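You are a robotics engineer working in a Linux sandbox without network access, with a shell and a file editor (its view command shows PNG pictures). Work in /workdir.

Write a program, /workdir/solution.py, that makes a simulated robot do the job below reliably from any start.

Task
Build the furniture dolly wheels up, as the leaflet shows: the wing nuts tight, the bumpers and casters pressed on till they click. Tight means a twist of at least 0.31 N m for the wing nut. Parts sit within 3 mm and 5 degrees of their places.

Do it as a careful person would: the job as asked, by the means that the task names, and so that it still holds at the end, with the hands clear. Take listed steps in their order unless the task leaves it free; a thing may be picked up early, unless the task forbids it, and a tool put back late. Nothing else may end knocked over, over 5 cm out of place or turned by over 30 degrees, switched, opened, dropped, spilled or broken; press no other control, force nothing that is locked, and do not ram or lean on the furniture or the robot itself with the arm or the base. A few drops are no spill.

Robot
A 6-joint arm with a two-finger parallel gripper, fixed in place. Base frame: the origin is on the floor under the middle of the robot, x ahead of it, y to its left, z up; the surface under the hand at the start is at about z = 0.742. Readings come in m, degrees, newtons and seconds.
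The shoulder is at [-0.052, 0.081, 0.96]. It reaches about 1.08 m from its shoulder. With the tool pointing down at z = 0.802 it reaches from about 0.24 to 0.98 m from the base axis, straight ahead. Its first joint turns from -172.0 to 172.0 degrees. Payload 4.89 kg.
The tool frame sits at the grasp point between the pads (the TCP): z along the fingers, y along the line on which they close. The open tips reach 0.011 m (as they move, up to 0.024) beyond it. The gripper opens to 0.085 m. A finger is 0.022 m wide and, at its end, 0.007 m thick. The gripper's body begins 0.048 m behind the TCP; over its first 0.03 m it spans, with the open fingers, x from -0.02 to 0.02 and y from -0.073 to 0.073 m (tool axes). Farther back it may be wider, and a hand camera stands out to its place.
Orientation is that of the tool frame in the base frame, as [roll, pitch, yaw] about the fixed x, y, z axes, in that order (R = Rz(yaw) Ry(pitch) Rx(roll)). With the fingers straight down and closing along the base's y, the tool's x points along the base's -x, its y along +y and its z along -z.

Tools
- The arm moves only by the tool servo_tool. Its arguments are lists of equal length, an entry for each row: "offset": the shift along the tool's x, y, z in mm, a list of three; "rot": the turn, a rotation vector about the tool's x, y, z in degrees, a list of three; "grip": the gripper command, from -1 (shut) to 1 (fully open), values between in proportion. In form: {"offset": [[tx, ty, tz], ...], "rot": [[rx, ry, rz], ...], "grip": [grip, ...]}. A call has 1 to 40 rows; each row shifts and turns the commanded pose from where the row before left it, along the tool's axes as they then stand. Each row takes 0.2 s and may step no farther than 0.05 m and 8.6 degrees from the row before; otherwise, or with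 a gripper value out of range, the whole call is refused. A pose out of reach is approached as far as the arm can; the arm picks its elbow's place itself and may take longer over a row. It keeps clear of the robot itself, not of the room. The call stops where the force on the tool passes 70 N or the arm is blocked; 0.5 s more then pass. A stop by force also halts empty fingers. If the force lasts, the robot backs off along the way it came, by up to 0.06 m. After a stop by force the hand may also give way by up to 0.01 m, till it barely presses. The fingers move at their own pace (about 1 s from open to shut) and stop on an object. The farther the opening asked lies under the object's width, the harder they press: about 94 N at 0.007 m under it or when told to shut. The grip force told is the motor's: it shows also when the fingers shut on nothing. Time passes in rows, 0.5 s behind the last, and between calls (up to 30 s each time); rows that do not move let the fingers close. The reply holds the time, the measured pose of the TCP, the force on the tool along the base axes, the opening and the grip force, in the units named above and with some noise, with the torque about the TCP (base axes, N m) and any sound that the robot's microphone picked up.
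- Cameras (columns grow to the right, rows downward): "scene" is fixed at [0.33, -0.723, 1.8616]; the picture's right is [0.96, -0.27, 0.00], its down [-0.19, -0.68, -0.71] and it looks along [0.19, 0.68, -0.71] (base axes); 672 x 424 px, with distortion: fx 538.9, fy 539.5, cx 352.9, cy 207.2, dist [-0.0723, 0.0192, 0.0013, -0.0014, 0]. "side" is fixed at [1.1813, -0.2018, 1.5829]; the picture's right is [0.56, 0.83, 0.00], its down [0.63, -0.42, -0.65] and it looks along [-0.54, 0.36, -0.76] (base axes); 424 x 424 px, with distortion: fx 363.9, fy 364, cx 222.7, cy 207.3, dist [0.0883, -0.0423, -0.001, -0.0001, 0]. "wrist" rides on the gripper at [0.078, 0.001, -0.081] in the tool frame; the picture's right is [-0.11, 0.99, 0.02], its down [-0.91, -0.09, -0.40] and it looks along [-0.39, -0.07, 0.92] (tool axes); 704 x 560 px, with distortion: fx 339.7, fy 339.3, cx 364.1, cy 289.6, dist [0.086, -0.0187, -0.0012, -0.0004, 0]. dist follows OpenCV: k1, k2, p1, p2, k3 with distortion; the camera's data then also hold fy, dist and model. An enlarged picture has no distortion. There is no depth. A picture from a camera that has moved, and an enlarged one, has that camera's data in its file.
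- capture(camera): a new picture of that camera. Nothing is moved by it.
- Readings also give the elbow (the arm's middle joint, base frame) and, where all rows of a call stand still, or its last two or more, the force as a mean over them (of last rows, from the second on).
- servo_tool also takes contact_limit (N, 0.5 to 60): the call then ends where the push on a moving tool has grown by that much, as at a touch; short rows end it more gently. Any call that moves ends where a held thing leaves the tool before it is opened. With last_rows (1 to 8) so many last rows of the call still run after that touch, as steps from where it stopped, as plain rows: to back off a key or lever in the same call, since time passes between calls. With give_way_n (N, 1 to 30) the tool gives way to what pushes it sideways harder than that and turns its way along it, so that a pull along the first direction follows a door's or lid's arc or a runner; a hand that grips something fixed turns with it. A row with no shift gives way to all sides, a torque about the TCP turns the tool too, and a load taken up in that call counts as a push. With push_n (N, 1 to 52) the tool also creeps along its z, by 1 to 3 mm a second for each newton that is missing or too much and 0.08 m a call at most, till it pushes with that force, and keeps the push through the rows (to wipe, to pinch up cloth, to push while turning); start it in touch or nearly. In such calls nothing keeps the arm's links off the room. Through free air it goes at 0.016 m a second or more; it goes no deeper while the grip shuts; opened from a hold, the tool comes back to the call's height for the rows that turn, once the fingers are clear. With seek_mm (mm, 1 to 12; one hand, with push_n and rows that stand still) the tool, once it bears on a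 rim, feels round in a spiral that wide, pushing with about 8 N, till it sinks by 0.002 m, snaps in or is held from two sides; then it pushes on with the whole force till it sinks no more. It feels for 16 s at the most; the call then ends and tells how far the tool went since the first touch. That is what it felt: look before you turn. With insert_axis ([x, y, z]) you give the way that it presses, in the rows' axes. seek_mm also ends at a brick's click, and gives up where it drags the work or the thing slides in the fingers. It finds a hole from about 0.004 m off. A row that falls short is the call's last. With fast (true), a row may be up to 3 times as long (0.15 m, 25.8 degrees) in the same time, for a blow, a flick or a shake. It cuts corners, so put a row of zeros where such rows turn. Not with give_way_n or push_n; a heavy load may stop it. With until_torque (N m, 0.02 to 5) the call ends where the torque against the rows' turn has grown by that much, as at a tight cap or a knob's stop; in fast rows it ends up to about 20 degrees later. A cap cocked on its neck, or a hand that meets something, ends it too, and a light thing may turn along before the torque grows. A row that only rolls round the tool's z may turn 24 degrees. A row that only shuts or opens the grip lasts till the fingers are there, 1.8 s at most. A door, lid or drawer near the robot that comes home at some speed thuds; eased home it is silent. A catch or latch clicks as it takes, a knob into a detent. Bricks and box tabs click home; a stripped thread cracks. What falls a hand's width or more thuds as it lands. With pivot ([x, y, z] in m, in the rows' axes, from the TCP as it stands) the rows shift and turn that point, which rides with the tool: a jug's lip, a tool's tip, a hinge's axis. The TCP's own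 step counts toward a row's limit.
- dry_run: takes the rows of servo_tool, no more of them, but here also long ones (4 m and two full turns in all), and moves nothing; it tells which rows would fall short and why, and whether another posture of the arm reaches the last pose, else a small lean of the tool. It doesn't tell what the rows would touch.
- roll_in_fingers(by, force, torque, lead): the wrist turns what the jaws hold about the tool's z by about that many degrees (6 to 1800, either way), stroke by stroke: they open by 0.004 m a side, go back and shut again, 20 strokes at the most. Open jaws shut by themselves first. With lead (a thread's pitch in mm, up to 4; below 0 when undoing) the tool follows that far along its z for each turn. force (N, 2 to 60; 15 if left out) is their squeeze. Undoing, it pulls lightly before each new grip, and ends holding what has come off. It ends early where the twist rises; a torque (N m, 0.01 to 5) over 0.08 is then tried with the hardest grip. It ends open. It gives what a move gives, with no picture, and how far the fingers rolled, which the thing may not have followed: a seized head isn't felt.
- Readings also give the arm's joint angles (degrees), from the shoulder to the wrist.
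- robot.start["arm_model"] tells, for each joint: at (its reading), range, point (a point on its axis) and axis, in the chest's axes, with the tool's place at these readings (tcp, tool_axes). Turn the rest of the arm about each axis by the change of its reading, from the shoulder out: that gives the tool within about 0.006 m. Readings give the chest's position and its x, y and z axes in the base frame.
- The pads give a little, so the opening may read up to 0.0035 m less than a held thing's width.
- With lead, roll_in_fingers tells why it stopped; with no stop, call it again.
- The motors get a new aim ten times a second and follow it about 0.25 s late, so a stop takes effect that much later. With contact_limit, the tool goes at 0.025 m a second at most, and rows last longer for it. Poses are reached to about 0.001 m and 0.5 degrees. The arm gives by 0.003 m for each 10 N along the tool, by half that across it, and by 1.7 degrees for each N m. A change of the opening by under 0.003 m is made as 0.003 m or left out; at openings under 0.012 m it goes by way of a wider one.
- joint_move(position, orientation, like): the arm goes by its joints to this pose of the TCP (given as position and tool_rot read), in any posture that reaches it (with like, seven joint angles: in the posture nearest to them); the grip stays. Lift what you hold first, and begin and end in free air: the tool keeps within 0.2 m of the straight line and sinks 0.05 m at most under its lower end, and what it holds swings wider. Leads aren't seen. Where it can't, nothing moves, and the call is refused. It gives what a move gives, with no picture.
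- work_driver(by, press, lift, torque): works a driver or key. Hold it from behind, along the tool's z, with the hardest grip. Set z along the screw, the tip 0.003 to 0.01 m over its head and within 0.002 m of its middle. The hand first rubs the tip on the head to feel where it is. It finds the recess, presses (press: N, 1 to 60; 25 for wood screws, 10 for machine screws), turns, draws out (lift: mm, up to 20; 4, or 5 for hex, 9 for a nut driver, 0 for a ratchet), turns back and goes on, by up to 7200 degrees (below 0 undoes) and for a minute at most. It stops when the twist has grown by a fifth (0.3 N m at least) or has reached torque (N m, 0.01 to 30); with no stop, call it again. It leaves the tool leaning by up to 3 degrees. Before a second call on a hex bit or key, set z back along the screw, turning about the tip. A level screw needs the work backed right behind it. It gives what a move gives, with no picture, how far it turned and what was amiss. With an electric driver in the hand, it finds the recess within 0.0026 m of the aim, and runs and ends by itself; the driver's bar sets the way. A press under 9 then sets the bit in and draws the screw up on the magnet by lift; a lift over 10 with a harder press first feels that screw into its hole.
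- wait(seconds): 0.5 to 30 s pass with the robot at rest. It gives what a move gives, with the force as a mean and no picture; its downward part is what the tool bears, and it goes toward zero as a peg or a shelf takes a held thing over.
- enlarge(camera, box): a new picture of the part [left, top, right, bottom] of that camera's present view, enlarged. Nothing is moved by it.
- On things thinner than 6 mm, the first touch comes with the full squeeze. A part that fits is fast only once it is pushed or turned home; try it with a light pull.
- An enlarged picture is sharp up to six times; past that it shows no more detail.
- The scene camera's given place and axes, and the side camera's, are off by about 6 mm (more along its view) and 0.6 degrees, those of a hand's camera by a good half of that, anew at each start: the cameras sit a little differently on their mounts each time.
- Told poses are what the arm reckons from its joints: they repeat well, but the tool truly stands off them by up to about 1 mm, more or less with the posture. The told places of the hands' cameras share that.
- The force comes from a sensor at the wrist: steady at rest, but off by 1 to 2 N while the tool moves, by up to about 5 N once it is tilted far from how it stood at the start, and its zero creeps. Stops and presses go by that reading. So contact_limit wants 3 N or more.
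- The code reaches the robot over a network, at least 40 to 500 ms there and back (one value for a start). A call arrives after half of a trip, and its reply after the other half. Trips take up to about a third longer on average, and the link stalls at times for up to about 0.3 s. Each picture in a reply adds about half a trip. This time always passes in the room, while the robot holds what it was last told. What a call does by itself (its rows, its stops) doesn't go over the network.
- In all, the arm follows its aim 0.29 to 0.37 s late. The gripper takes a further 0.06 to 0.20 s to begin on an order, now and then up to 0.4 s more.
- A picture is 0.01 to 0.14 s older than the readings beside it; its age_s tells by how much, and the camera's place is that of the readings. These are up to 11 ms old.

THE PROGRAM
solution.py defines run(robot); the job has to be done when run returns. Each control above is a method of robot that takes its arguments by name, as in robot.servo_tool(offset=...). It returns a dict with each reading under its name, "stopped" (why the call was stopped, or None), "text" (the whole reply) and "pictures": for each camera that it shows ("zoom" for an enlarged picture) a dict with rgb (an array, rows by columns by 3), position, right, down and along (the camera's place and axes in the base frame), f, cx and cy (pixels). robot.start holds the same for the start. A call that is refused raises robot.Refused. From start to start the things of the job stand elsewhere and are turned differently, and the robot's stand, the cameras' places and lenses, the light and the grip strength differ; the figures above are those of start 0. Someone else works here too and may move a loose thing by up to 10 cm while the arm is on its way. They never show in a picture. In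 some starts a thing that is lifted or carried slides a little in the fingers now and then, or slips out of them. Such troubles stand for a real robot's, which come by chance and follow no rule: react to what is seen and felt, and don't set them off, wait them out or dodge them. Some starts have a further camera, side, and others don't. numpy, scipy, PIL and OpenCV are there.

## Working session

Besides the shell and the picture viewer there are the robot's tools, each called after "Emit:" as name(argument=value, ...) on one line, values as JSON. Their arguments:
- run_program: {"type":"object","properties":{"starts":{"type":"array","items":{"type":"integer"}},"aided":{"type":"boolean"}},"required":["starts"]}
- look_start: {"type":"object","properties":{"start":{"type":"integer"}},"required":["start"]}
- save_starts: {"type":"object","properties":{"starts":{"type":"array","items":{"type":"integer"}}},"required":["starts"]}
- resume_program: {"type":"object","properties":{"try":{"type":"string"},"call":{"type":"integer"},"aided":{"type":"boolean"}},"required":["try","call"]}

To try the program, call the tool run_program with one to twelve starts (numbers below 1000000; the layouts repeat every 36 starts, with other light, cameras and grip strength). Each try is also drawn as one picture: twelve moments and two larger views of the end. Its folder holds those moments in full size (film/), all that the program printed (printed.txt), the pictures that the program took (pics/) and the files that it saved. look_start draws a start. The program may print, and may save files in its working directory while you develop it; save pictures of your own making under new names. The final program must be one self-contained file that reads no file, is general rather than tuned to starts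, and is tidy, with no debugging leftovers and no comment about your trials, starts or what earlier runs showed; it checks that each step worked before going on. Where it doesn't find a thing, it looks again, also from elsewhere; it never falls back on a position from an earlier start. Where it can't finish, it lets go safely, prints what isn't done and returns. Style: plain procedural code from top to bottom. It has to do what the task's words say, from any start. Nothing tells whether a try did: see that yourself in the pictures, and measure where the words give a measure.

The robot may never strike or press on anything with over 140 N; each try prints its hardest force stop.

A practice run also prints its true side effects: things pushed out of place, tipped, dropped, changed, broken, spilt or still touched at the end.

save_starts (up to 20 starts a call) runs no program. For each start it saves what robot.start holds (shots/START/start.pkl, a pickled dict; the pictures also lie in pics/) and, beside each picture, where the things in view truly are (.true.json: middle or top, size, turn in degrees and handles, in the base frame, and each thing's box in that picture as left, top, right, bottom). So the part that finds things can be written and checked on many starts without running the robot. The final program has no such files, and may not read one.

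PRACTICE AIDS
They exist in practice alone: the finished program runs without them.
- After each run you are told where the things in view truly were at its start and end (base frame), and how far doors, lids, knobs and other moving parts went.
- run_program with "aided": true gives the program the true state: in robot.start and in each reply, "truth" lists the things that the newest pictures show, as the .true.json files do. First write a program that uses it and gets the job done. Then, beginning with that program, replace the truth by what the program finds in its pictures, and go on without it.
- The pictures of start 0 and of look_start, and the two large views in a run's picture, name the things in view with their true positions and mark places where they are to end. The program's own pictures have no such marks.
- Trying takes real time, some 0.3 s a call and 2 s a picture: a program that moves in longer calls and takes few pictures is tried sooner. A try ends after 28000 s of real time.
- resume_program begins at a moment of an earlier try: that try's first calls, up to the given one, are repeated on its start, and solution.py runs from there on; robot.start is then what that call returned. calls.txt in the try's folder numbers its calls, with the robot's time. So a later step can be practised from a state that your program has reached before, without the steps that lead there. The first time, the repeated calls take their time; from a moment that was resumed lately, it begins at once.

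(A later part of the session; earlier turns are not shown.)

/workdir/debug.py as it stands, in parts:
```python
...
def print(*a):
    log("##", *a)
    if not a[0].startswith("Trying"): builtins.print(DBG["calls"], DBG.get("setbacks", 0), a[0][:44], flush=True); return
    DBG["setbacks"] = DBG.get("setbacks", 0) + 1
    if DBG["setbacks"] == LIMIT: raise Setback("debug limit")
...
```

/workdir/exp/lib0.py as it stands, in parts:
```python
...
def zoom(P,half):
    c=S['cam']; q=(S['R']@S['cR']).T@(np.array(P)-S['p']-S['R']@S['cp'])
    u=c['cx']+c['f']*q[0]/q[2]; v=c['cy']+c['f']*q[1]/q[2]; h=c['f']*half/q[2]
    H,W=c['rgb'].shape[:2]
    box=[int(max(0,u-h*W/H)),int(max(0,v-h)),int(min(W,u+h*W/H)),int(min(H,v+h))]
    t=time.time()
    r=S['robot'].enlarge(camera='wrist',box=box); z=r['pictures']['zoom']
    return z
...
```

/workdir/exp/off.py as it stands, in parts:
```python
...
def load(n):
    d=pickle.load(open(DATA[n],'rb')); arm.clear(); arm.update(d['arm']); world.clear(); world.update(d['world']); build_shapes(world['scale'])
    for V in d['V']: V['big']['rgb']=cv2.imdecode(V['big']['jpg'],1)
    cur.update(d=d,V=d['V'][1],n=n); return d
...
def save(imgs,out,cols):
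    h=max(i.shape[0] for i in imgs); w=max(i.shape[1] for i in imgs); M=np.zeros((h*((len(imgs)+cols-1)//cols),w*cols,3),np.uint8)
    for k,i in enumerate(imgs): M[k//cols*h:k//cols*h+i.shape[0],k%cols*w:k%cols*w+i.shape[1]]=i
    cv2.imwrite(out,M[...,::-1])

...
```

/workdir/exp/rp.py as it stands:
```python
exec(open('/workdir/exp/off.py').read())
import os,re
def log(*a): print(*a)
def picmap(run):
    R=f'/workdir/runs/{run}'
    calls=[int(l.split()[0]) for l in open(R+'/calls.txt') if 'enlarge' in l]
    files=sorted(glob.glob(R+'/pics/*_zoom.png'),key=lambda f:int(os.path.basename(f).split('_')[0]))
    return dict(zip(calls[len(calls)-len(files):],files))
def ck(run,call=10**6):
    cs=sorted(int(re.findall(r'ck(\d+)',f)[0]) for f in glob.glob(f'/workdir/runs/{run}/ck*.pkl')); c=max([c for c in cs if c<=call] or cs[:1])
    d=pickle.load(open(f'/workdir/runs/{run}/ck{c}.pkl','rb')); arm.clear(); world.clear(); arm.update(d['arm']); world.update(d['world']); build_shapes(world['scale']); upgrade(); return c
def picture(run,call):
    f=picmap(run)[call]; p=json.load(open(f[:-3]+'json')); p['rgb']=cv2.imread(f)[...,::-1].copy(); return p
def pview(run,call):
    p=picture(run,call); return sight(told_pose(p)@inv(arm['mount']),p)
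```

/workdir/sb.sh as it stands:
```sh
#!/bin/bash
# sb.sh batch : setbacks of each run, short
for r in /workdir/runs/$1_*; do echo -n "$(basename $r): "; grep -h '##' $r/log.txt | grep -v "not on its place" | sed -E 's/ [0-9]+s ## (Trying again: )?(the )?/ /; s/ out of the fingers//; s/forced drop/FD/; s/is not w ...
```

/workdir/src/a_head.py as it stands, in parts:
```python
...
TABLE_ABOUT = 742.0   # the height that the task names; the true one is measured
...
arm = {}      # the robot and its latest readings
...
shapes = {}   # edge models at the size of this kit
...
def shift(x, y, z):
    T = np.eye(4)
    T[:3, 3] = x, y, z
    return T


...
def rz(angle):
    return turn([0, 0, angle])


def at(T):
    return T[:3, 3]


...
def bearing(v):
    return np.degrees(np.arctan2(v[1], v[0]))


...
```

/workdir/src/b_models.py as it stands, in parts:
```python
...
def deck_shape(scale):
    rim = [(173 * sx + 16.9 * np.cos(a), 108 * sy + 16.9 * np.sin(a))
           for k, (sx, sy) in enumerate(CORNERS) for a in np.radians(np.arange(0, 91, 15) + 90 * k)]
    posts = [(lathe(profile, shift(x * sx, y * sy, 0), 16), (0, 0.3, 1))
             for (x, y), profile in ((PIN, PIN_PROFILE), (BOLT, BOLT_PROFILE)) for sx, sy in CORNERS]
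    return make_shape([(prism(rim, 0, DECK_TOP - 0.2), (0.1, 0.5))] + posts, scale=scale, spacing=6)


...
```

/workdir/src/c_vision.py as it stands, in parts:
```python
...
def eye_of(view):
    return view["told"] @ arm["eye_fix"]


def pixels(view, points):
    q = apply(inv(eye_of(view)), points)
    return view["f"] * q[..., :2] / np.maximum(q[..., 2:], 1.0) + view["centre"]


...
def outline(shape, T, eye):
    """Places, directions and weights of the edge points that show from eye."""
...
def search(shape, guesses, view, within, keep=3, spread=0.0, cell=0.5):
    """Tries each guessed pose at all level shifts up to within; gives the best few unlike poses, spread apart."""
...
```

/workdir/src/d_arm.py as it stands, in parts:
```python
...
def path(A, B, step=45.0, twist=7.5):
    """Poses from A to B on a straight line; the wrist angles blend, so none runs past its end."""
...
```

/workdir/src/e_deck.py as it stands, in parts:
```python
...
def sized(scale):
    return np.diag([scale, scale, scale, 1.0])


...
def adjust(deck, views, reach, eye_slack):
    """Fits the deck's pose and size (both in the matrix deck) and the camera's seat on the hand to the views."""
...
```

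Emit:
run_program(starts=[47,48,49,50,51,52,53,55,78,79,80,90])

```text
start 47: the program ran to its end; ended at 35 s after 16 calls; force stops 0; side effects: none; picture: runs/044_start47/film.png
truly, at the start (base frame, m): caster batten middle [0.338, 0.662, 0.748], turned 41.0 degrees; caster batten middle [0.302, 0.729, 0.748], turned 44.0 degrees; washer middle [0.617, 0.134, 0.756], turned -37.0 degrees; washer middle [0.684, 0.182, 0.756], turned 124.0 degrees; washer middle [0.751, 0.227, 0.756], turned -64.0 degrees; washer middle [0.817, 0.275, 0.756], turned 105.0 degrees; corner bumper middle [0.115, 0.768, 0.742], turned -177.0 degrees; wing nut middle [0.681, 0.122, 0.754], turned -97.0 degrees; caster middle [0.572, 0.195, 0.773], turned -55.0 degrees; corner bumper middle [0.144, 0.839, 0.742], turned 92.0 degrees; wing nut middle [0.714, -0.005, 0.746], turned -66.0 degrees; caster middle [0.652, 0.599, 0.75], turned -97.0 degrees; corner bumper middle [0.21, 0.8, 0.742], turned 55.0 degrees; wing nut middle [0.855, 0.2, 0.754], turned -142.0 degrees; caster middle [0.853, 0.406, 0.75], turned 167.0 degrees; corner bumper middle [0.299, 0.831, 0.742], turned -109.0 degrees
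truly, at the end (base frame, m): caster batten middle [0.338, 0.662, 0.748], turned 41.0 degrees; caster batten middle [0.302, 0.729, 0.748], turned 44.0 degrees; washer middle [0.617, 0.134, 0.756], turned -37.0 degrees; washer middle [0.684, 0.182, 0.756], turned 124.0 degrees; washer middle [0.751, 0.227, 0.756], turned -64.0 degrees; washer middle [0.817, 0.275, 0.756], turned 105.0 degrees; corner bumper middle [0.115, 0.768, 0.742], turned -177.0 degrees; wing nut middle [0.681, 0.122, 0.754], turned -97.0 degrees; caster middle [0.572, 0.195, 0.773], turned -55.0 degrees; corner bumper middle [0.144, 0.839, 0.742], turned 92.0 degrees; wing nut middle [0.714, -0.005, 0.746], turned -66.0 degrees; caster middle [0.652, 0.599, 0.75], turned -97.0 degrees; corner bumper middle [0.21, 0.8, 0.742], turned 55.0 degrees; wing nut middle [0.855, 0.2, 0.754], turned -142.0 degrees; caster middle [0.853, 0.406, 0.75], turned 167.0 degrees; corner bumper middle [0.299, 0.831, 0.742], turned -109.0 degrees
16 0 Giving up: the arm was stopped on its way.
16 0 Not done: 4 x bumper, 2 x batten, 4 x washer

start 48: the program ran to its end; ended at 1461 s after 892 calls; force stops 0; side effects: none; picture: runs/044_start48/film.png
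truly, at the start (base frame, m): caster batten middle [0.397, 0.69, 0.759], turned 28.0 degrees; caster batten middle [0.285, 0.731, 0.759], turned 35.0 degrees; washer middle [0.616, 0.081, 0.768], turned 143.0 degrees; washer middle [0.677, 0.138, 0.768], turned 131.0 degrees; washer middle [0.737, 0.201, 0.768], turned 135.0 degrees; washer middle [0.799, 0.26, 0.768], turned 138.0 degrees; corner bumper middle [0.092, 0.731, 0.754], turned 85.0 degrees; wing nut middle [0.768, 0.012, 0.757], turned -155.0 degrees; caster middle [0.458, 0.196, 0.762], turned -103.0 degrees; corner bumper middle [0.231, 0.815, 0.754], turned -39.0 degrees; wing nut middle [0.679, 0.031, 0.766], turned 42.0 degrees; caster middle [0.688, 0.536, 0.762], turned -141.0 degrees; corner bumper middle [0.316, 0.838, 0.754], turned 12.0 degrees; wing nut middle [0.697, -0.065, 0.757], turned -173.0 degrees; caster middle [0.827, 0.077, 0.762], turned 130.0 degrees; corner bumper middle [0.453, 0.896, 0.754], turned 124.0 degrees
truly, at the end (base frame, m): caster batten middle [0.447, 0.417, 0.778], turned -55.0 degrees; caster batten middle [0.554, 0.493, 0.778], turned -55.0 degrees; washer middle [0.524, 0.534, 0.791], turned -173.0 degrees; washer middle [0.417, 0.458, 0.791], turned 167.0 degrees; washer middle [0.583, 0.45, 0.791], turned 165.0 degrees; washer middle [0.476, 0.375, 0.791], turned 145.0 degrees; corner bumper middle [0.703, 0.37, 0.773], turned -10.0 degrees; wing nut middle [0.583, 0.451, 0.804], turned 6.0 degrees; caster middle [0.633, 0.378, 0.807], turned -55.0 degrees; corner bumper middle [0.511, 0.234, 0.773], turned -102.0 degrees; wing nut middle [0.525, 0.534, 0.804], turned -164.0 degrees; caster middle [0.478, 0.601, 0.807], turned -55.0 degrees; corner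 bumper middle [0.489, 0.675, 0.773], turned 27.0 degrees; wing nut middle [0.417, 0.458, 0.804], turned 20.0 degrees; caster middle [0.527, 0.304, 0.807], turned -55.0 degrees; corner bumper middle [0.297, 0.539, 0.773], turned 122.0 degrees
892 0 The dolly is built.

start 49: the program ran to its end; ended at 1262 s after 832 calls; force stops 0; side effects: none; picture: runs/044_start49/film.png
truly, at the start (base frame, m): caster batten middle [0.417, 0.443, 0.759], turned 32.0 degrees; caster batten middle [0.35, 0.496, 0.759], turned 35.0 degrees; washer middle [0.641, -0.115, 0.767], turned -68.0 degrees; washer middle [0.711, -0.066, 0.767], turned 125.0 degrees; washer middle [0.782, -0.02, 0.767], turned 123.0 degrees; washer middle [0.849, 0.026, 0.767], turned 134.0 degrees; corner bumper middle [0.175, 0.636, 0.754], turned -102.0 degrees; wing nut middle [0.547, -0.08, 0.757], turned 141.0 degrees; caster middle [0.512, 0.001, 0.762], turned -177.0 degrees; corner bumper middle [0.278, 0.583, 0.754], turned -54.0 degrees; wing nut middle [0.701, -0.238, 0.757], turned -56.0 degrees; caster middle [0.667, -0.004, 0.785], turned -56.0 degrees; corner bumper middle [0.266, 0.688, 0.754], turned -22.0 degrees; wing nut middle [0.898, 0.183, 0.757], turned -111.0 degrees; caster middle [0.737, 0.043, 0.785], turned -45.0 degrees; corner bumper middle [0.469, 0.741, 0.754], turned -162.0 degrees
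truly, at the end (base frame, m): caster batten middle [0.611, 0.277, 0.778], turned -57.0 degrees; caster batten middle [0.501, 0.207, 0.778], turned -57.0 degrees; washer middle [0.584, 0.32, 0.79], turned -19.0 degrees; washer middle [0.475, 0.249, 0.79], turned 166.0 degrees; washer middle [0.638, 0.235, 0.79], turned 164.0 degrees; washer middle [0.529, 0.165, 0.79], turned 155.0 degrees; corner bumper middle [0.559, 0.024, 0.773], turned 171.0 degrees; wing nut middle [0.584, 0.319, 0.803], turned -20.0 degrees; caster middle [0.541, 0.386, 0.806], turned -57.0 degrees; corner bumper middle [0.754, 0.15, 0.773], turned -110.0 degrees; wing nut middle [0.475, 0.249, 0.803], turned 146.0 degrees; caster middle [0.686, 0.162, 0.806], turned -57.0 degrees; corner bumper middle [0.555, 0.459, 0.773], turned -99.0 degrees; wing nut middle [0.529, 0.164, 0.803], turned -44.0 degrees; caster middle [0.575, 0.091, 0.806], turned -57.0 degrees; corner bumper middle [0.359, 0.334, 0.773], turned 171.0 degrees
832 1 The dolly is built.

start 50: the program ran to its end; ended at 1625 s after 990 calls; force stops 0; side effects: none; picture: runs/044_start50/film.png
truly, at the start (base frame, m): caster batten middle [0.208, 0.743, 0.757], turned 52.0 degrees; caster batten middle [0.094, 0.729, 0.757], turned 52.0 degrees; washer middle [0.645, 0.25, 0.765], turned -34.0 degrees; washer middle [0.687, 0.323, 0.765], turned 134.0 degrees; washer middle [0.73, 0.398, 0.765], turned -40.0 degrees; washer middle [0.774, 0.472, 0.765], turned -10.0 degrees; corner bumper middle [0.203, 0.48, 0.751], turned 115.0 degrees; wing nut middle [0.809, 0.155, 0.755], turned -98.0 degrees; caster middle [0.518, 0.316, 0.764], turned 89.0 degrees; corner bumper middle [0.06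, 0.931, 0.751], turned 133.0 degrees; wing nut middle [0.665, 0.286, 0.763], turned 144.0 degrees; caster middle [0.878, 0.257, 0.76], turned -12.0 degrees; corner bumper middle [0.212, 0.963, 0.751], turned -59.0 degrees; wing nut middle [0.866, 0.44, 0.763], turned 18.0 degrees; caster middle [0.486, 0.757, 0.76], turned -104.0 degrees; corner bumper middle [0.017, 0.814, 0.751], turned 165.0 degrees
truly, at the end (base frame, m): caster batten middle [0.387, 0.505, 0.776], turned -32.0 degrees; caster batten middle [0.458, 0.618, 0.776], turned -32.0 degrees; washer middle [0.413, 0.645, 0.789], turned 1.0 degrees; washer middle [0.342, 0.532, 0.789], turned 161.0 degrees; washer middle [0.501, 0.591, 0.789], turned -19.0 degrees; washer middle [0.43, 0.478, 0.789], turned -30.0 degrees; corner bumper middle [0.646, 0.562, 0.771], turned 72.0 degrees; wing nut middle [0.343, 0.533, 0.802], turned 175.0 degrees; caster middle [0.345, 0.69, 0.805], turned -32.0 degrees; corner bumper middle [0.325, 0.764, 0.771], turned 102.0 degrees; wing nut middle [0.414, 0.646, 0.802], turned 179.0 degrees; caster middle [0.578, 0.543, 0.805], turned -33.0 degrees; corner bumper middle [0.198, 0.561, 0.771], turned -71.0 degrees; wing nut middle [0.43, 0.478, 0.802], turned -11.0 degrees; caster middle [0.506, 0.43, 0.805], turned -32.0 degrees; corner bumper middle [0.519, 0.36, 0.771], turned 104.0 degrees
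990 1 The dolly is built.

start 51: the program ran to its end; ended at 1577 s after 875 calls; force stops 0; side effects: none; picture: runs/044_start51/film.png
truly, at the start (base frame, m): caster batten middle [0.627, 0.254, 0.757], turned 5.0 degrees; caster batten middle [0.604, 0.323, 0.757], turned 5.0 degrees; washer middle [0.512, -0.363, 0.765], turned 108.0 degrees; washer middle [0.593, -0.349, 0.765], turned -61.0 degrees; washer middle [0.672, -0.336, 0.765], turned -76.0 degrees; washer middle [0.752, -0.321, 0.765], turned 99.0 degrees; corner bumper middle [0.674, 0.528, 0.752], turned -169.0 degrees; wing nut middle [0.51, -0.486, 0.755], turned -21.0 degrees; caster middle [0.457, -0.189, 0.759], turned 113.0 degrees; corner bumper middle [0.499, 0.402, 0.752], turned 103.0 degrees; wing nut middle [0.59, -0.521, 0.755], turned 41.0 degrees; caster middle [0.706, -0.512, 0.759], turned 11.0 degrees; corner bumper middle [0.418, 0.496, 0.752], turned -170.0 degrees; wing nut middle [0.888, -0.279, 0.755], turned -104.0 degrees; caster middle [0.797, 0.065, 0.759], turned 52.0 degrees; corner bumper middle [0.786, 0.426, 0.752], turned 81.0 degrees
truly, at the end (base frame, m): caster batten middle [0.667, 0.002, 0.775], turned -75.0 degrees; caster batten middle [0.547, -0.03, 0.775], turned -74.0 degrees; washer middle [0.655, 0.048, 0.787], turned 152.0 degrees; washer middle [0.535, 0.016, 0.787], turned -28.0 degrees; washer middle [0.68, -0.044, 0.787], turned -60.0 degrees; washer middle [0.56, -0.078, 0.787], turned 115.0 degrees; corner bumper middle [0.668, 0.185, 0.77], turned 167.0 degrees; wing nut middle [0.655, 0.048, 0.799], turned 171.0 degrees; caster middle [0.702, -0.125, 0.802], turned -75.0 degrees; corner bumper middle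 [0.761, -0.156, 0.77], turned 48.0 degrees; wing nut middle [0.534, 0.015, 0.799], turned -11.0 degrees; caster middle [0.513, 0.09, 0.802], turned -75.0 degrees; corner bumper middle [0.546, -0.214, 0.77], turned 94.0 degrees; wing nut middle [0.56, -0.078, 0.799], turned -26.0 degrees; caster middle [0.582, -0.157, 0.802], turned -75.0 degrees; corner bumper middle [0.453, 0.126, 0.77], turned 66.0 degrees
875 0 The dolly is built.

start 52: the program ran to its end; ended at 1305 s after 813 calls; force stops 0; side effects: none; picture: runs/044_start52/film.png
truly, at the start (base frame, m): caster batten middle [0.377, 0.461, 0.752], turned 36.0 degrees; caster batten middle [0.535, 0.674, 0.752], turned 29.0 degrees; washer middle [0.646, -0.097, 0.76], turned -55.0 degrees; washer middle [0.716, -0.053, 0.76], turned 142.0 degrees; washer middle [0.785, -0.009, 0.76], turned 137.0 degrees; washer middle [0.856, 0.036, 0.76], turned 125.0 degrees; corner bumper middle [0.272, 0.586, 0.747], turned -115.0 degrees; wing nut middle [0.926, -0.108, 0.75], turned 111.0 degrees; caster middle [0.754, -0.222, 0.755], turned -16.0 degrees; corner bumper middle [0.212, 0.527, 0.747], turned -112.0 degrees; wing nut middle [0.977, 0.056, 0.75], turned -23.0 degrees; caster middle [0.675, 0.011, 0.778], turned -57.0 degrees; corner bumper middle [0.413, 0.753, 0.747], turned -8.0 degrees; wing nut middle [0.792, -0.151, 0.75], turned 17.0 degrees; caster middle [0.789, 0.28, 0.755], turned -74.0 degrees; corner bumper middle [0.193, 0.647, 0.747], turned -97.0 degrees
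truly, at the end (base frame, m): caster batten middle [0.616, 0.309, 0.77], turned -61.0 degrees; caster batten middle [0.504, 0.246, 0.77], turned -61.0 degrees; washer middle [0.592, 0.352, 0.783], turned -5.0 degrees; washer middle [0.48, 0.29, 0.783], turned -177.0 degrees; washer middle [0.64, 0.266, 0.783], turned 171.0 degrees; washer middle [0.529, 0.204, 0.783], turned 144.0 degrees; corner bumper middle [0.549, 0.064, 0.765], turned 174.0 degrees; wing nut middle [0.64, 0.266, 0.795], turned 124.0 degrees; caster middle [0.554, 0.421, 0.798], turned -61.0 degrees; corner bumper middle [0.748, 0.176, 0.765], turned -173.0 degrees; wing nut middle [0.528, 0.204, 0.795], turned -58.0 degrees; caster middle [0.682, 0.191, 0.798], turned -61.0 degrees; corner bumper middle [0.372, 0.38, 0.765], turned -29.0 degrees; wing nut middle [0.591, 0.352, 0.795], turned -46.0 degrees; caster middle [0.441, 0.358, 0.798], turned -61.0 degrees; corner bumper middle [0.571, 0.492, 0.765], turned -128.0 degrees
813 0 The dolly is built.

start 53: the program ran to its end; ended at 1506 s after 894 calls; force stops 0; side effects: none; picture: runs/044_start53/film.png
truly, at the start (base frame, m): caster batten middle [0.395, 0.597, 0.757], turned 52.0 degrees; caster batten middle [0.36, 0.7, 0.757], turned 56.0 degrees; washer middle [0.687, 0.096, 0.764], turned -29.0 degrees; washer middle [0.744, 0.149, 0.764], turned -50.0 degrees; washer middle [0.803, 0.201, 0.764], turned -64.0 degrees; washer middle [0.86, 0.253, 0.764], turned -45.0 degrees; corner bumper middle [0.164, 0.756, 0.752], turned -116.0 degrees; wing nut middle [0.871, 0.082, 0.755], turned 26.0 degrees; caster middle [0.639, 0.149, 0.781], turned -47.0 degrees; corner bumper middle [0.125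, 0.671, 0.752], turned -83.0 degrees; wing nut middle [0.936, 0.117, 0.755], turned 22.0 degrees; caster middle [1.015, 0.168, 0.759], turned -3.0 degrees; corner bumper middle [0.512, 0.883, 0.752], turned 43.0 degrees; wing nut middle [0.843, -0.01, 0.755], turned -95.0 degrees; caster middle [0.517, 0.212, 0.759], turned 10.0 degrees; corner bumper middle [0.21, 0.67, 0.752], turned 35.0 degrees
truly, at the end (base frame, m): caster batten middle [0.605, 0.469, 0.774], turned -43.0 degrees; caster batten middle [0.524, 0.381, 0.774], turned -42.0 degrees; washer middle [0.571, 0.501, 0.786], turned 22.0 degrees; washer middle [0.489, 0.412, 0.786], turned -17.0 degrees; washer middle [0.64, 0.438, 0.786], turned -45.0 degrees; washer middle [0.558, 0.349, 0.786], turned -45.0 degrees; corner bumper middle [0.511, 0.62, 0.769], turned -149.0 degrees; wing nut middle [0.64, 0.438, 0.797], turned 19.0 degrees; caster middle [0.699, 0.383, 0.8], turned -43.0 degrees; corner bumper middle [0.763, 0.389, 0.769], turned -135.0 degrees; wing nut middle [0.558, 0.349, 0.797], turned 10.0 degrees; caster middle [0.516, 0.551, 0.8], turned -42.0 degrees; corner bumper middle [0.366, 0.461, 0.769], turned 23.0 degrees; wing nut middle [0.489, 0.412, 0.797], turned 22.0 degrees; caster middle [0.618, 0.295, 0.8], turned -42.0 degrees; corner bumper middle [0.618, 0.23, 0.769], turned -17.0 degrees
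894 0 The dolly is built.

start 55: the program ran to its end; ended at 1703 s after 982 calls; force stops 0; side effects: none; picture: runs/044_start55/film.png
truly, at the start (base frame, m): caster batten middle [0.482, 0.571, 0.762], turned 37.0 degrees; caster batten middle [0.442, 0.622, 0.762], turned 40.0 degrees; washer middle [0.716, 0.008, 0.771], turned -59.0 degrees; washer middle [0.788, 0.052, 0.771], turned 98.0 degrees; washer middle [0.863, 0.095, 0.771], turned 108.0 degrees; washer middle [0.937, 0.141, 0.771], turned 122.0 degrees; corner bumper middle [0.392, 0.698, 0.757], turned -127.0 degrees; wing nut middle [0.828, -0.102, 0.76], turned 80.0 degrees; caster middle [0.674, 0.075, 0.789], turned -45.0 degrees; corner bumper middle [0.659, 0.772, 0.757], turned 93.0 degrees; wing nut middle [0.957, 0.059, 0.769], turned 76.0 degrees; caster middle [0.508, 0.24, 0.765], turned 56.0 degrees; corner bumper middle [0.288, 0.653, 0.757], turned 145.0 degrees; wing nut middle [0.752, -0.04, 0.769], turned -158.0 degrees; caster middle [0.974, 0.273, 0.765], turned -14.0 degrees; corner bumper middle [0.4, 0.841, 0.757], turned 137.0 degrees
truly, at the end (base frame, m): caster batten middle [0.686, 0.411, 0.782], turned -54.0 degrees; caster batten middle [0.577, 0.334, 0.782], turned -54.0 degrees; washer middle [0.655, 0.454, 0.795], turned 2.0 degrees; washer middle [0.547, 0.375, 0.795], turned 124.0 degrees; washer middle [0.716, 0.37, 0.795], turned 128.0 degrees; washer middle [0.608, 0.291, 0.795], turned 130.0 degrees; corner bumper middle [0.646, 0.148, 0.777], turned 159.0 degrees; wing nut middle [0.547, 0.375, 0.808], turned 78.0 degrees; caster middle [0.769, 0.296, 0.811], turned -54.0 degrees; corner bumper middle [0.423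, 0.456, 0.777], turned 27.0 degrees; wing nut middle [0.716, 0.37, 0.808], turned -116.0 degrees; caster middle [0.66, 0.219, 0.811], turned -54.0 degrees; corner bumper middle [0.84, 0.289, 0.777], turned 101.0 degrees; wing nut middle [0.655, 0.454, 0.808], turned 74.0 degrees; caster middle [0.498, 0.443, 0.811], turned -54.0 degrees; corner bumper middle [0.617, 0.597, 0.777], turned 76.0 degrees
982 1 The dolly is built.

start 78: the program ran to its end; ended at 1779 s after 874 calls; force stops 0; side effects: none; picture: runs/044_start78/film.png
truly, at the start (base frame, m): caster batten middle [0.524, 0.347, 0.757], turned 25.0 degrees; caster batten middle [0.628, 0.654, 0.757], turned -87.0 degrees; washer middle [0.559, -0.233, 0.765], turned -78.0 degrees; washer middle [0.634, -0.218, 0.765], turned -78.0 degrees; washer middle [0.71, -0.202, 0.765], turned -78.0 degrees; washer middle [0.785, -0.186, 0.765], turned -78.0 degrees; corner bumper middle [0.505, 0.442, 0.753], turned 152.0 degrees; wing nut middle [0.536, -0.374, 0.755], turned -54.0 degrees; caster middle [0.427, -0.028, 0.76], turned 113.0 degrees; corner bumper middle [0.497, 0.585, 0.753], turned -85.0 degrees; wing nut middle [0.749, -0.254, 0.763], turned 168.0 degrees; caster middle [0.932, -0.242, 0.76], turned 49.0 degrees; corner bumper middle [0.415, 0.624, 0.753], turned 168.0 degrees; wing nut middle [0.829, -0.085, 0.755], turned -76.0 degrees; caster middle [0.668, -0.418, 0.76], turned 3.0 degrees; corner bumper middle [0.751, 0.406, 0.753], turned 80.0 degrees
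truly, at the end (base frame, m): caster batten middle [0.646, 0.117, 0.775], turned -78.0 degrees; caster batten middle [0.529, 0.091, 0.775], turned 102.0 degrees; washer middle [0.636, 0.162, 0.786], turned -38.0 degrees; washer middle [0.52, 0.137, 0.786], turned -48.0 degrees; washer middle [0.656, 0.072, 0.786], turned -48.0 degrees; washer middle [0.539, 0.046, 0.786], turned -75.0 degrees; corner bumper middle [0.728, -0.038, 0.77], turned 105.0 degrees; wing nut middle [0.636, 0.162, 0.798], turned -48.0 degrees; caster middle [0.673, -0.007, 0.801], turned -78.0 degrees; corner bumper middle [0.656, 0.293, 0.77], turned -113.0 degrees; wing nut middle [0.656, 0.072, 0.798], turned 126.0 degrees; caster middle [0.504, 0.208, 0.801], turned -78.0 degrees; corner bumper middle [0.52, -0.084, 0.77], turned 99.0 degrees; wing nut middle [0.539, 0.047, 0.798], turned -49.0 degrees; caster middle [0.556, -0.033, 0.801], turned -78.0 degrees; corner bumper middle [0.447, 0.247, 0.77], turned 42.0 degrees
874 0 The dolly is built.

start 79: the program ran to its end; ended at 1473 s after 872 calls; force stops 0; side effects: none; picture: runs/044_start79/film.png
truly, at the start (base frame, m): caster batten middle [0.07, 0.645, 0.749], turned 57.0 degrees; caster batten middle [-0.025, 0.692, 0.749], turned 52.0 degrees; washer middle [0.462, 0.178, 0.757], turned -53.0 degrees; washer middle [0.505, 0.239, 0.757], turned -47.0 degrees; washer middle [0.548, 0.299, 0.757], turned 141.0 degrees; washer middle [0.591, 0.359, 0.757], turned -41.0 degrees; corner bumper middle [-0.126, 0.665, 0.745], turned -60.0 degrees; wing nut middle [0.732, 0.371, 0.748], turned -174.0 degrees; caster middle [0.213, 0.347, 0.752], turned 143.0 degrees; corner bumper middle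 [-0.124, 0.766, 0.745], turned 126.0 degrees; wing nut middle [0.684, 0.198, 0.748], turned 1.0 degrees; caster middle [0.45, 0.278, 0.773], turned -35.0 degrees; corner bumper middle [-0.017, 0.889, 0.745], turned 22.0 degrees; wing nut middle [0.62, 0.559, 0.748], turned -4.0 degrees; caster middle [0.74, 0.275, 0.752], turned -159.0 degrees; corner bumper middle [0.09, 0.92, 0.745], turned 158.0 degrees
truly, at the end (base frame, m): caster batten middle [0.353, 0.555, 0.766], turned 130.0 degrees; caster batten middle [0.266, 0.482, 0.766], turned 130.0 degrees; washer middle [0.325, 0.59, 0.777], turned -10.0 degrees; washer middle [0.236, 0.516, 0.777], turned 18.0 degrees; washer middle [0.382, 0.521, 0.777], turned 164.0 degrees; washer middle [0.293, 0.448, 0.777], turned -18.0 degrees; corner bumper middle [0.492, 0.459, 0.762], turned -131.0 degrees; wing nut middle [0.236, 0.516, 0.788], turned 169.0 degrees; caster middle [0.343, 0.389, 0.791], turned -50.0 degrees; corner bumper middle [0.334, 0.328, 0.762], turned 66.0 degrees; wing nut middle [0.325, 0.589, 0.788], turned -24.0 degrees; caster middle [0.431, 0.461, 0.791], turned -50.0 degrees; corner bumper middle [0.284, 0.709, 0.762], turned -9.0 degrees; wing nut middle [0.381, 0.521, 0.788], turned -28.0 degrees; caster middle [0.28, 0.643, 0.791], turned -50.0 degrees; corner bumper middle [0.126, 0.578, 0.762], turned 156.0 degrees
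872 2 The dolly is built.

start 80: the program ran to its end; ended at 1414 s after 859 calls; force stops 0; side effects: none; picture: runs/044_start80/film.png
truly, at the start (base frame, m): caster batten middle [0.534, 0.538, 0.754], turned 26.0 degrees; caster batten middle [0.663, 0.74, 0.754], turned -147.0 degrees; washer middle [0.733, -0.018, 0.762], turned 123.0 degrees; washer middle [0.802, 0.024, 0.762], turned 123.0 degrees; washer middle [0.871, 0.065, 0.762], turned 137.0 degrees; washer middle [0.941, 0.108, 0.762], turned -39.0 degrees; corner bumper middle [0.454, 0.583, 0.749], turned -41.0 degrees; wing nut middle [0.628, 0.079, 0.752], turned 82.0 degrees; caster middle [1.022, 0.211, 0.757], turned 68.0 degrees; corner bumper middle [0.416, 0.786, 0.749], turned 60.0 degrees; wing nut middle [0.894, -0.02, 0.76], turned 46.0 degrees; caster middle [0.764, 0.087, 0.779], turned -59.0 degrees; corner bumper middle [0.359, 0.627, 0.749], turned 2.0 degrees; wing nut middle [0.665, -0.04, 0.752], turned -67.0 degrees; caster middle [0.817, 0.423, 0.757], turned 17.0 degrees; corner bumper middle [0.605, 0.833, 0.749], turned 131.0 degrees
truly, at the end (base frame, m): caster batten middle [0.726, 0.371, 0.772], turned -60.0 degrees; caster batten middle [0.618, 0.307, 0.772], turned 120.0 degrees; washer middle [0.701, 0.412, 0.784], turned 162.0 degrees; washer middle [0.594, 0.348, 0.784], turned -175.0 degrees; washer middle [0.751, 0.328, 0.784], turned 147.0 degrees; washer middle [0.644, 0.265, 0.784], turned -28.0 degrees; corner bumper middle [0.666, 0.129, 0.767], turned -90.0 degrees; wing nut middle [0.702, 0.412, 0.796], turned 37.0 degrees; caster middle [0.663, 0.479, 0.799], turned -59.0 degrees; corner bumper middle [0.679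, 0.548, 0.767], turned 80.0 degrees; wing nut middle [0.643, 0.265, 0.796], turned -139.0 degrees; caster middle [0.793, 0.257, 0.799], turned -60.0 degrees; corner bumper middle [0.859, 0.242, 0.767], turned -48.0 degrees; wing nut middle [0.594, 0.349, 0.796], turned -123.0 degrees; caster middle [0.686, 0.193, 0.799], turned -59.0 degrees; corner bumper middle [0.486, 0.435, 0.767], turned 122.0 degrees
859 1 The dolly is built.

start 90: the program ran to its end; ended at 1738 s after 1076 calls; force stops 0; side effects: none; picture: runs/044_start90/film.png
truly, at the start (base frame, m): caster batten middle [0.491, 0.569, 0.752], turned -157.0 degrees; caster batten middle [0.31, 0.589, 0.752], turned 15.0 degrees; washer middle [0.609, -0.046, 0.76], turned -70.0 degrees; washer middle [0.678, -0.014, 0.76], turned -58.0 degrees; washer middle [0.747, 0.02, 0.76], turned 124.0 degrees; washer middle [0.816, 0.054, 0.76], turned 119.0 degrees; corner bumper middle [0.315, 0.449, 0.747], turned -32.0 degrees; wing nut middle [0.766, -0.121, 0.75], turned -66.0 degrees; caster middle [0.693, -0.183, 0.755], turned 136.0 degrees; corner bumper middle [0.33, 0.722, 0.747], turned -69.0 degrees; wing nut middle [0.935, -0.045, 0.75], turned 115.0 degrees; caster middle [1.002, -0.028, 0.755], turned -180.0 degrees; corner bumper middle [0.496, 0.713, 0.747], turned 0.0 degrees; wing nut middle [0.776, 0.396, 0.75], turned -32.0 degrees; caster middle [0.455, 0.142, 0.755], turned -83.0 degrees; corner bumper middle [0.232, 0.674, 0.747], turned 52.0 degrees
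truly, at the end (base frame, m): caster batten middle [0.517, 0.256, 0.769], turned 126.0 degrees; caster batten middle [0.614, 0.327, 0.769], turned -54.0 degrees; washer middle [0.586, 0.363, 0.781], turned -33.0 degrees; washer middle [0.49, 0.293, 0.781], turned -15.0 degrees; washer middle [0.641, 0.289, 0.781], turned 125.0 degrees; washer middle [0.545, 0.219, 0.781], turned 121.0 degrees; corner bumper middle [0.752, 0.218, 0.765], turned -62.0 degrees; wing nut middle [0.545, 0.219, 0.792], turned -103.0 degrees; caster middle [0.592, 0.154, 0.795], turned -54.0 degrees; corner bumper middle [0.552, 0.491, 0.765], turned -93.0 degrees; wing nut middle [0.49, 0.293, 0.792], turned 84.0 degrees; caster middle [0.446, 0.353, 0.795], turned -54.0 degrees; corner bumper middle [0.379, 0.365, 0.765], turned -14.0 degrees; wing nut middle [0.586, 0.364, 0.792], turned -82.0 degrees; caster middle [0.688, 0.225, 0.795], turned -53.0 degrees; corner bumper middle [0.579, 0.091, 0.765], turned -32.0 degrees
1076 0 The dolly is built.
```

```bash
cd /workdir && cat runs/044_start47/log.txt | cut -c1-400; cat runs/044_start47/calls.txt; ./sb.sh 044; grep -h "  !" runs/04[34]*/log.txt | sed 's/^[0-9]* [0-9]*s *! //' | sed 's/\] \[.*//' | sed 's/[-0-9.]\+/N/g' | sort | uniq -c | sort -rn | cut -c1-260 | head -20
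```

```text
12 29s   ! ["out of reach, approached as far as the arm can: row 16 (row 16: the arm would meet the robot's body; short by "] [ 153.1  198.1 1220.4] [-0.7 -0.3 -0.3]
14 32s   ! ["out of reach, approached as far as the arm can: row 3 (row 3: the arm can't take that pose from this posture; "] [ 141.9  105.9 1219.6] [-0.1  0.2 -0.3]
16 34s   ! ["stopped in row 4: the arm was blocked (arm near the robot's body); the commanded pose is now the measured one"] [ 109.1  137.5 1220. ] [-0.3 -2.3 -0.2]
16 34s ## Giving up: the arm was stopped on its way.
16 34s ## Not done: 4 x bumper, 2 x batten, 4 x washer, 4 x nut, 4 x caster.
16 34s checkpoint real 37 cpu 6
1 1.8 s servo_tool
2 3.5 s servo_tool
3 3.6 s enlarge
4 7.1 s servo_tool
5 7.3 s enlarge
6 11.8 s servo_tool
7 12.0 s enlarge
8 17.6 s servo_tool
9 17.8 s enlarge
10 24.1 s servo_tool
11 24.3 s enlarge
12 29.4 s servo_tool
13 29.6 s enlarge
14 32.2 s servo_tool
15 32.4 s enlarge
16 34.5 s servo_tool
044_start47: 16 Giving up: the arm was stopped on its way;16 Not done: 4 x bumper, 2 x batten, 4 x washer, 4 x nut, 4 x caster;

044_start48: 892 The dolly is built;

044_start49: 216 bumper moved;832 The dolly is built;

044_start50: 388 batten moved;990 The dolly is built;

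044_start51: 875 The dolly is built;

044_start52: 813 The dolly is built;

044_start53: 894 The dolly is built;

044_start55: 334 bumper does not go on;982 The dolly is built;

044_start78: 874 The dolly is built;

044_start79: 323 batten slipped;872 The dolly is built;

044_start80: 202 bumper moved;859 The dolly is built;

044_start90: 1076 The dolly is built;

    184 ['heard: snap'
     92 ['stopped in row N: the torque grew by the amount asked; the commanded pose is now the measured one'
      4 ['stopped in row N: the held thing left the tool; the commanded pose is now the measured one'
      2 ['heard: thud', 'stopped in row N: the held thing left the tool; the commanded pose is now the measured one'
      1 ["stopped in row N: the arm was blocked (arm near the robot's body); the commanded pose is now the measured one"
      1 ["out of reach, approached as far as the arm can: row N (row N: the arm would meet the robot's body; short by "
      1 ["out of reach, approached as far as the arm can: row N (row N: the arm can't take that pose from this posture; "
```

View /workdir/runs/044_start47/film.png

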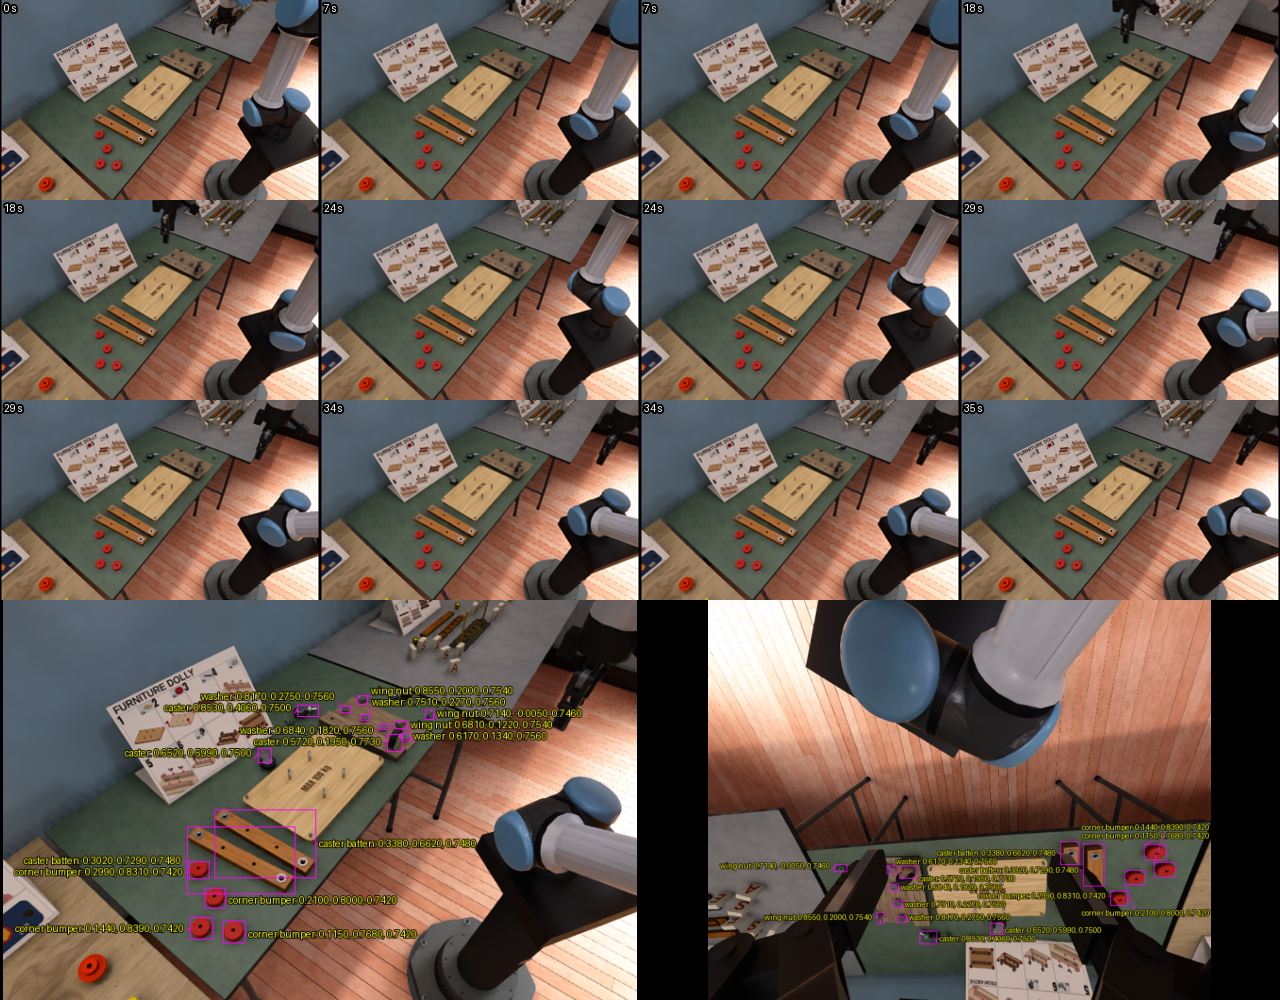

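```bash
cd /workdir && cat exp/off.py | head -30; cat > exp/t31.py <<'E'
exec(open('/workdir/exp/rp.py').read())
import sys
run='044_start47'
d=pickle.load(open(f'/workdir/runs/{run}/ck16.pkl','rb')); arm.update(d['arm']); shapes["plain deck"]=deck_shape(1.0)
ims=[]
for c in (3,5,7):
    view=pview(run,c); eye=eye_of(view); level=TABLE_ABOUT
    below = np.r_[at(eye)[:2] + 0.5 * eye[:2, 2] * (at(eye)[2] - level), level]
    guesses = [shift(*below) @ rz(yaw) @ sized(scale) for yaw in range(0, 180, 3) for scale in (0.93, 0.97, 1.02, 1.07)]
    im=view['rgb'].copy()
    for k,T in enumerate(search(shapes["plain deck"], guesses, view, 350, 4)):
        D,s=adjust(T,[view],14,1e-4)
        print(c,at(T).round(),round(bearing(T[:3,0])),norm(T[:3,0]).round(2),'->',at(D).round(),round(bearing(D[:3,0]),1),norm(D[:3,0]).round(3),round(s,2))
        if k<2:
            for u in pixels(view,outline(shapes['plain deck'],D,at(eye))[0]): cv2.circle(im,tuple(int(x) for x in u),1,[(255,0,0),(0,0,255)][k],-1)
    ims.append(im)
save(ims[:2],'/workdir/v/a.png',2)
E
python3 exp/t31.py
```

```text
import pickle,glob,json,sys,time
for f in sorted(glob.glob('/workdir/src/[a-z]_*.py')): exec(compile(open(f).read(),f,'exec'))
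np.set_printoptions(precision=2,suppress=True,linewidth=170)
sys.path.insert(0,'/workdir')
DATA={int(p.split('start')[1].split('/')[0]):p for p in sorted(glob.glob('/workdir/runs/01[2-4]_start*/data.pkl'))}
cur={}
def load(n):
    d=pickle.load(open(DATA[n],'rb')); arm.clear(); arm.update(d['arm']); world.clear(); world.update(d['world']); build_shapes(world['scale'])
    for V in d['V']: V['big']['rgb']=cv2.imdecode(V['big']['jpg'],1)
    cur.update(d=d,V=d['V'][1],n=n); return d
def truth(n):
    th={}
    for f in glob.glob(f'/workdir/shots/{n}/pics/*.true.json'):
        for t in json.load(open(f))['things']: th[tuple(t['centre'])]=t
    return list(th.values())
class Fake:
    def enlarge(s,camera,box):
        V=cur['V']; B=V['big']; L=arm['lens']; k=704/(box[2]-box[0]); H=round((box[3]-box[1])*k)
        f=L['f']*k; cx=(L['cx']-box[0])*k; cy=(L['cy']-box[1])*k; q=f/B['f']
        src=B['rgb'] if q>0.7 else cv2.GaussianBlur(B['rgb'],(0,0),0.45/q)
        rgb=V['wide']['rgb'] if k<1.01 else cv2.warpAffine(src,np.array([[q,0,cx-.5-q*B['centre'][0]],[0,q,cy-.5-q*B['centre'][1]]]),(704,H))
        T=V['wide']['told']
        return dict(pictures=dict(zoom=dict(rgb=rgb,f=f,cx=cx,cy=cy,position=at(T)/1000,right=T[:3,0],down=T[:3,1],along=T[:3,2])))
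def goto(k):
    cur['V']=cur['d']['V'][k]; arm['T']=arm['aim']=cur['V']['T']; arm['robot']=Fake()
def draw(img,view,shape,T,col=(255,255,0)):
    p,_,_=outline(shape,T,at(eye_of(view)))
    for u,v in pixels(view,p): cv2.circle(img,(int(u*8+.5),int(v*8+.5)),4,col,-1,cv2.LINE_AA,3)
def save(imgs,out,cols):
    h=max(i.shape[0] for i in imgs); w=max(i.shape[1] for i in imgs); M=np.zeros((h*((len(imgs)+cols-1)//cols),w*cols,3),np.uint8)
3 [668. 186. 742.] 36 0.93 -> [664. 187. 741.] 37.9 0.915 0.33
3 [769. 270. 742.] 36 0.93 -> [772. 274. 742.] 34.9 0.931 0.25
3 [720. 183. 742.] 39 1.07 -> [722. 182. 742.] 38.0 1.079 0.23
3 [675. 102. 742.] 126 0.97 -> [674. 107. 742.] 126.2 0.978 0.2
5 [511. 461. 742.] 129 1.02 -> [510. 461. 741.] 127.9 1.006 0.37
5 [770.  90. 742.] 39 0.97 -> [775.  87. 742.] 38.0 0.971 0.27
5 [679. 100. 742.] 126 0.97 -> [681. 100. 743.] 125.5 0.982 0.26
5 [483. 590. 742.] 39 1.02 -> [484. 595. 742.] 38.0 1.012 0.26
7 [644. -21. 742.] 39 1.07 -> [652. -16. 742.] 38.6 1.058 0.35
7 [ 473. -161.  742.] 39 1.07 -> [ 472. -158.  741.] 38.0 1.056 0.33
7 [571. -98. 742.] 39 0.97 -> [ 565. -100.  742.] 38.0 0.964 0.33
7 [669.   0. 742.] 39 1.07 -> [664.  -4. 742.] 39.4 1.065 0.28
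```

View /workdir/v/a.png

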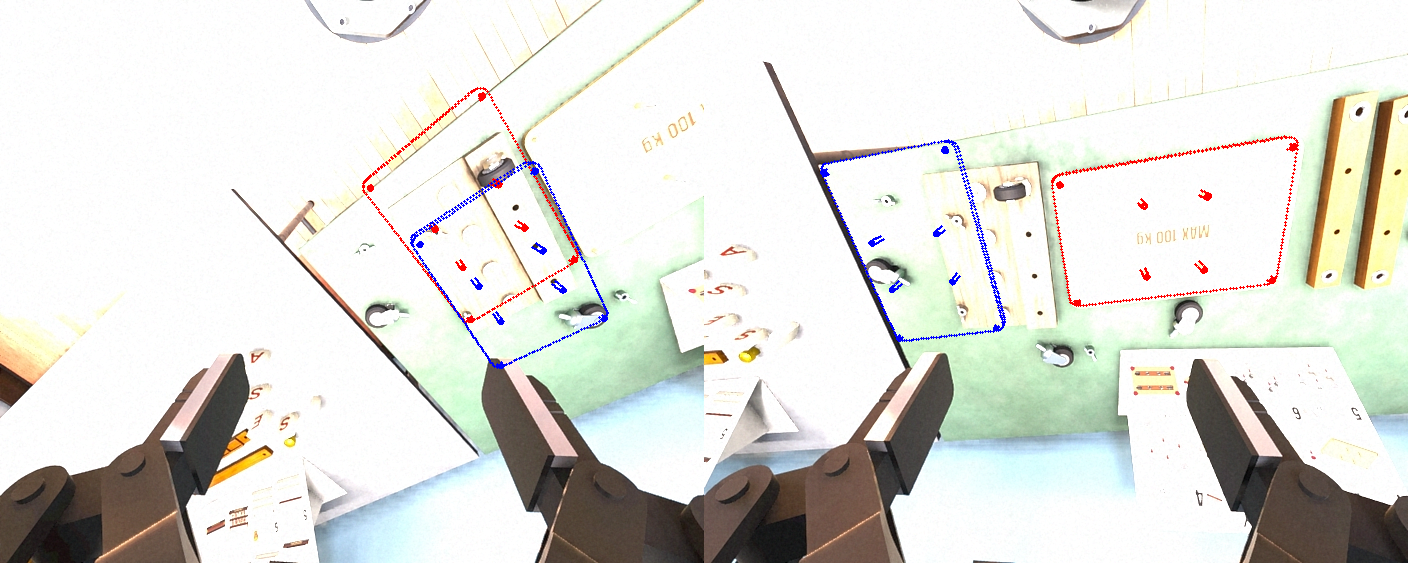

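```bash
cd /workdir && cat runs/044_start47/pics/000_wrist.json | head -c 900; echo; python3 - <<'E'
import cv2,glob,numpy as np,os
for f in sorted(glob.glob('runs/044_start47/pics/*.png')):
    im=cv2.imread(f); print(os.path.basename(f),im.mean().round(),(im.min(2)>250).mean().round(2))
seen={}
for d in sorted(glob.glob('runs/0[3-4]*')):
    n=int(d.split('start')[1]); z=sorted(glob.glob(d+'/pics/0[0-2]*_zoom.png'))
    if not os.path.exists(d+'/pics/000_wrist.png') or len(z)<5: continue
    w=cv2.imread(d+'/pics/000_wrist.png'); ims=[cv2.imread(f) for f in z[:5]]
    seen[n]=(int(w.mean()),int(np.median(w)),round((w.max(2)>250).mean(),2),[int(i.mean()) for i in ims],round(max((i.max(2)>250).mean() for i in ims),2))
for n in sorted(seen,key=lambda n:-seen[n][4])[:12]: print(n,*seen[n])
print(len(seen), sorted(s[0] for s in seen.values()))
a=cv2.imread('runs/044_start47/pics/000_wrist.png'); b=cv2.imread(sorted(glob.glob('runs/*_start11/pics/000_wrist.png'))[-1]); c=cv2.imread(sorted(glob.glob('runs/044_start47/pics/*zoom.png'))[-1])
cv2.imwrite('v/a.png',cv2.resize(np.hstack([a,b,c]),None,fx=.6,fy=.6,interpolation=cv2.INTER_AREA))
E
```

```text
{"position": [0.5105, 0.0739, 1.1103], "right": [0.0274, 0.998, -0.0567], "down": [0.9011, -0.0001, 0.4337], "along": [0.4328, -0.063, -0.8993], "f": 293.3, "cx": 345.4, "cy": 284.1, "fy": 293.7, "dist": [0.0822, -0.0164, -0.0004, 0.001, 0], "model": "radial", "age_s": 0.02}
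000_scene.png 100.0 0.01
000_side.png 97.0 0.0
000_wrist.png 218.0 0.51
003_zoom.png 225.0 0.61
006_zoom.png 220.0 0.51
008_zoom.png 199.0 0.39
011_zoom.png 218.0 0.43
014_zoom.png 197.0 0.44
017_zoom.png 204.0 0.42
019_zoom.png 205.0 0.44
47 217 253 0.71 [224, 220, 198, 217, 196] 0.79
6 127 125 0.1 [123, 117, 165, 168, 143] 0.59
90 155 153 0.27 [146, 162, 165, 166, 165] 0.54
43 120 121 0.07 [118, 119, 169, 143, 133] 0.45
37 126 130 0.08 [121, 134, 166, 167, 144] 0.35
36 128 125 0.16 [130, 116, 146, 149, 131] 0.26
40 122 114 0.15 [134, 137, 164, 149, 152] 0.19
41 98 93 0.07 [107, 104, 108, 149, 144] 0.18
52 111 97 0.14 [112, 103, 114, 119, 113] 0.11
78 109 111 0.0 [142, 118, 132, 142, 126] 0.06
4 112 108 0.0 [107, 119, 145, 142, 133] 0.04
54 111 99 0.0 [115, 93, 120, 127, 124] 0.04
34 [70, 82, 85, 88, 89, 92, 92, 93, 95, 95, 95, 98, 98, 98, 99, 99, 100, 102, 102, 107, 107, 107, 108, 109, 111, 111, 112, 120, 122, 126, 127, 128, 155, 217]Traceback (most recent call last):
  File "<stdin>", line 13, in <module>
    return _nx.concatenate(arrs, 1, dtype=dtype, casting=casting)
           ~~~~~~~~~~~~~~~^^^^^^^^^^^^^^^^^^^^^^^^^^^^^^^^^^^^^^^
ValueError: all the input array dimensions except for the concatenation axis must match exactly, but along dimension 0, the array at index 0 has size 560 and the array at index 2 has size 563
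```

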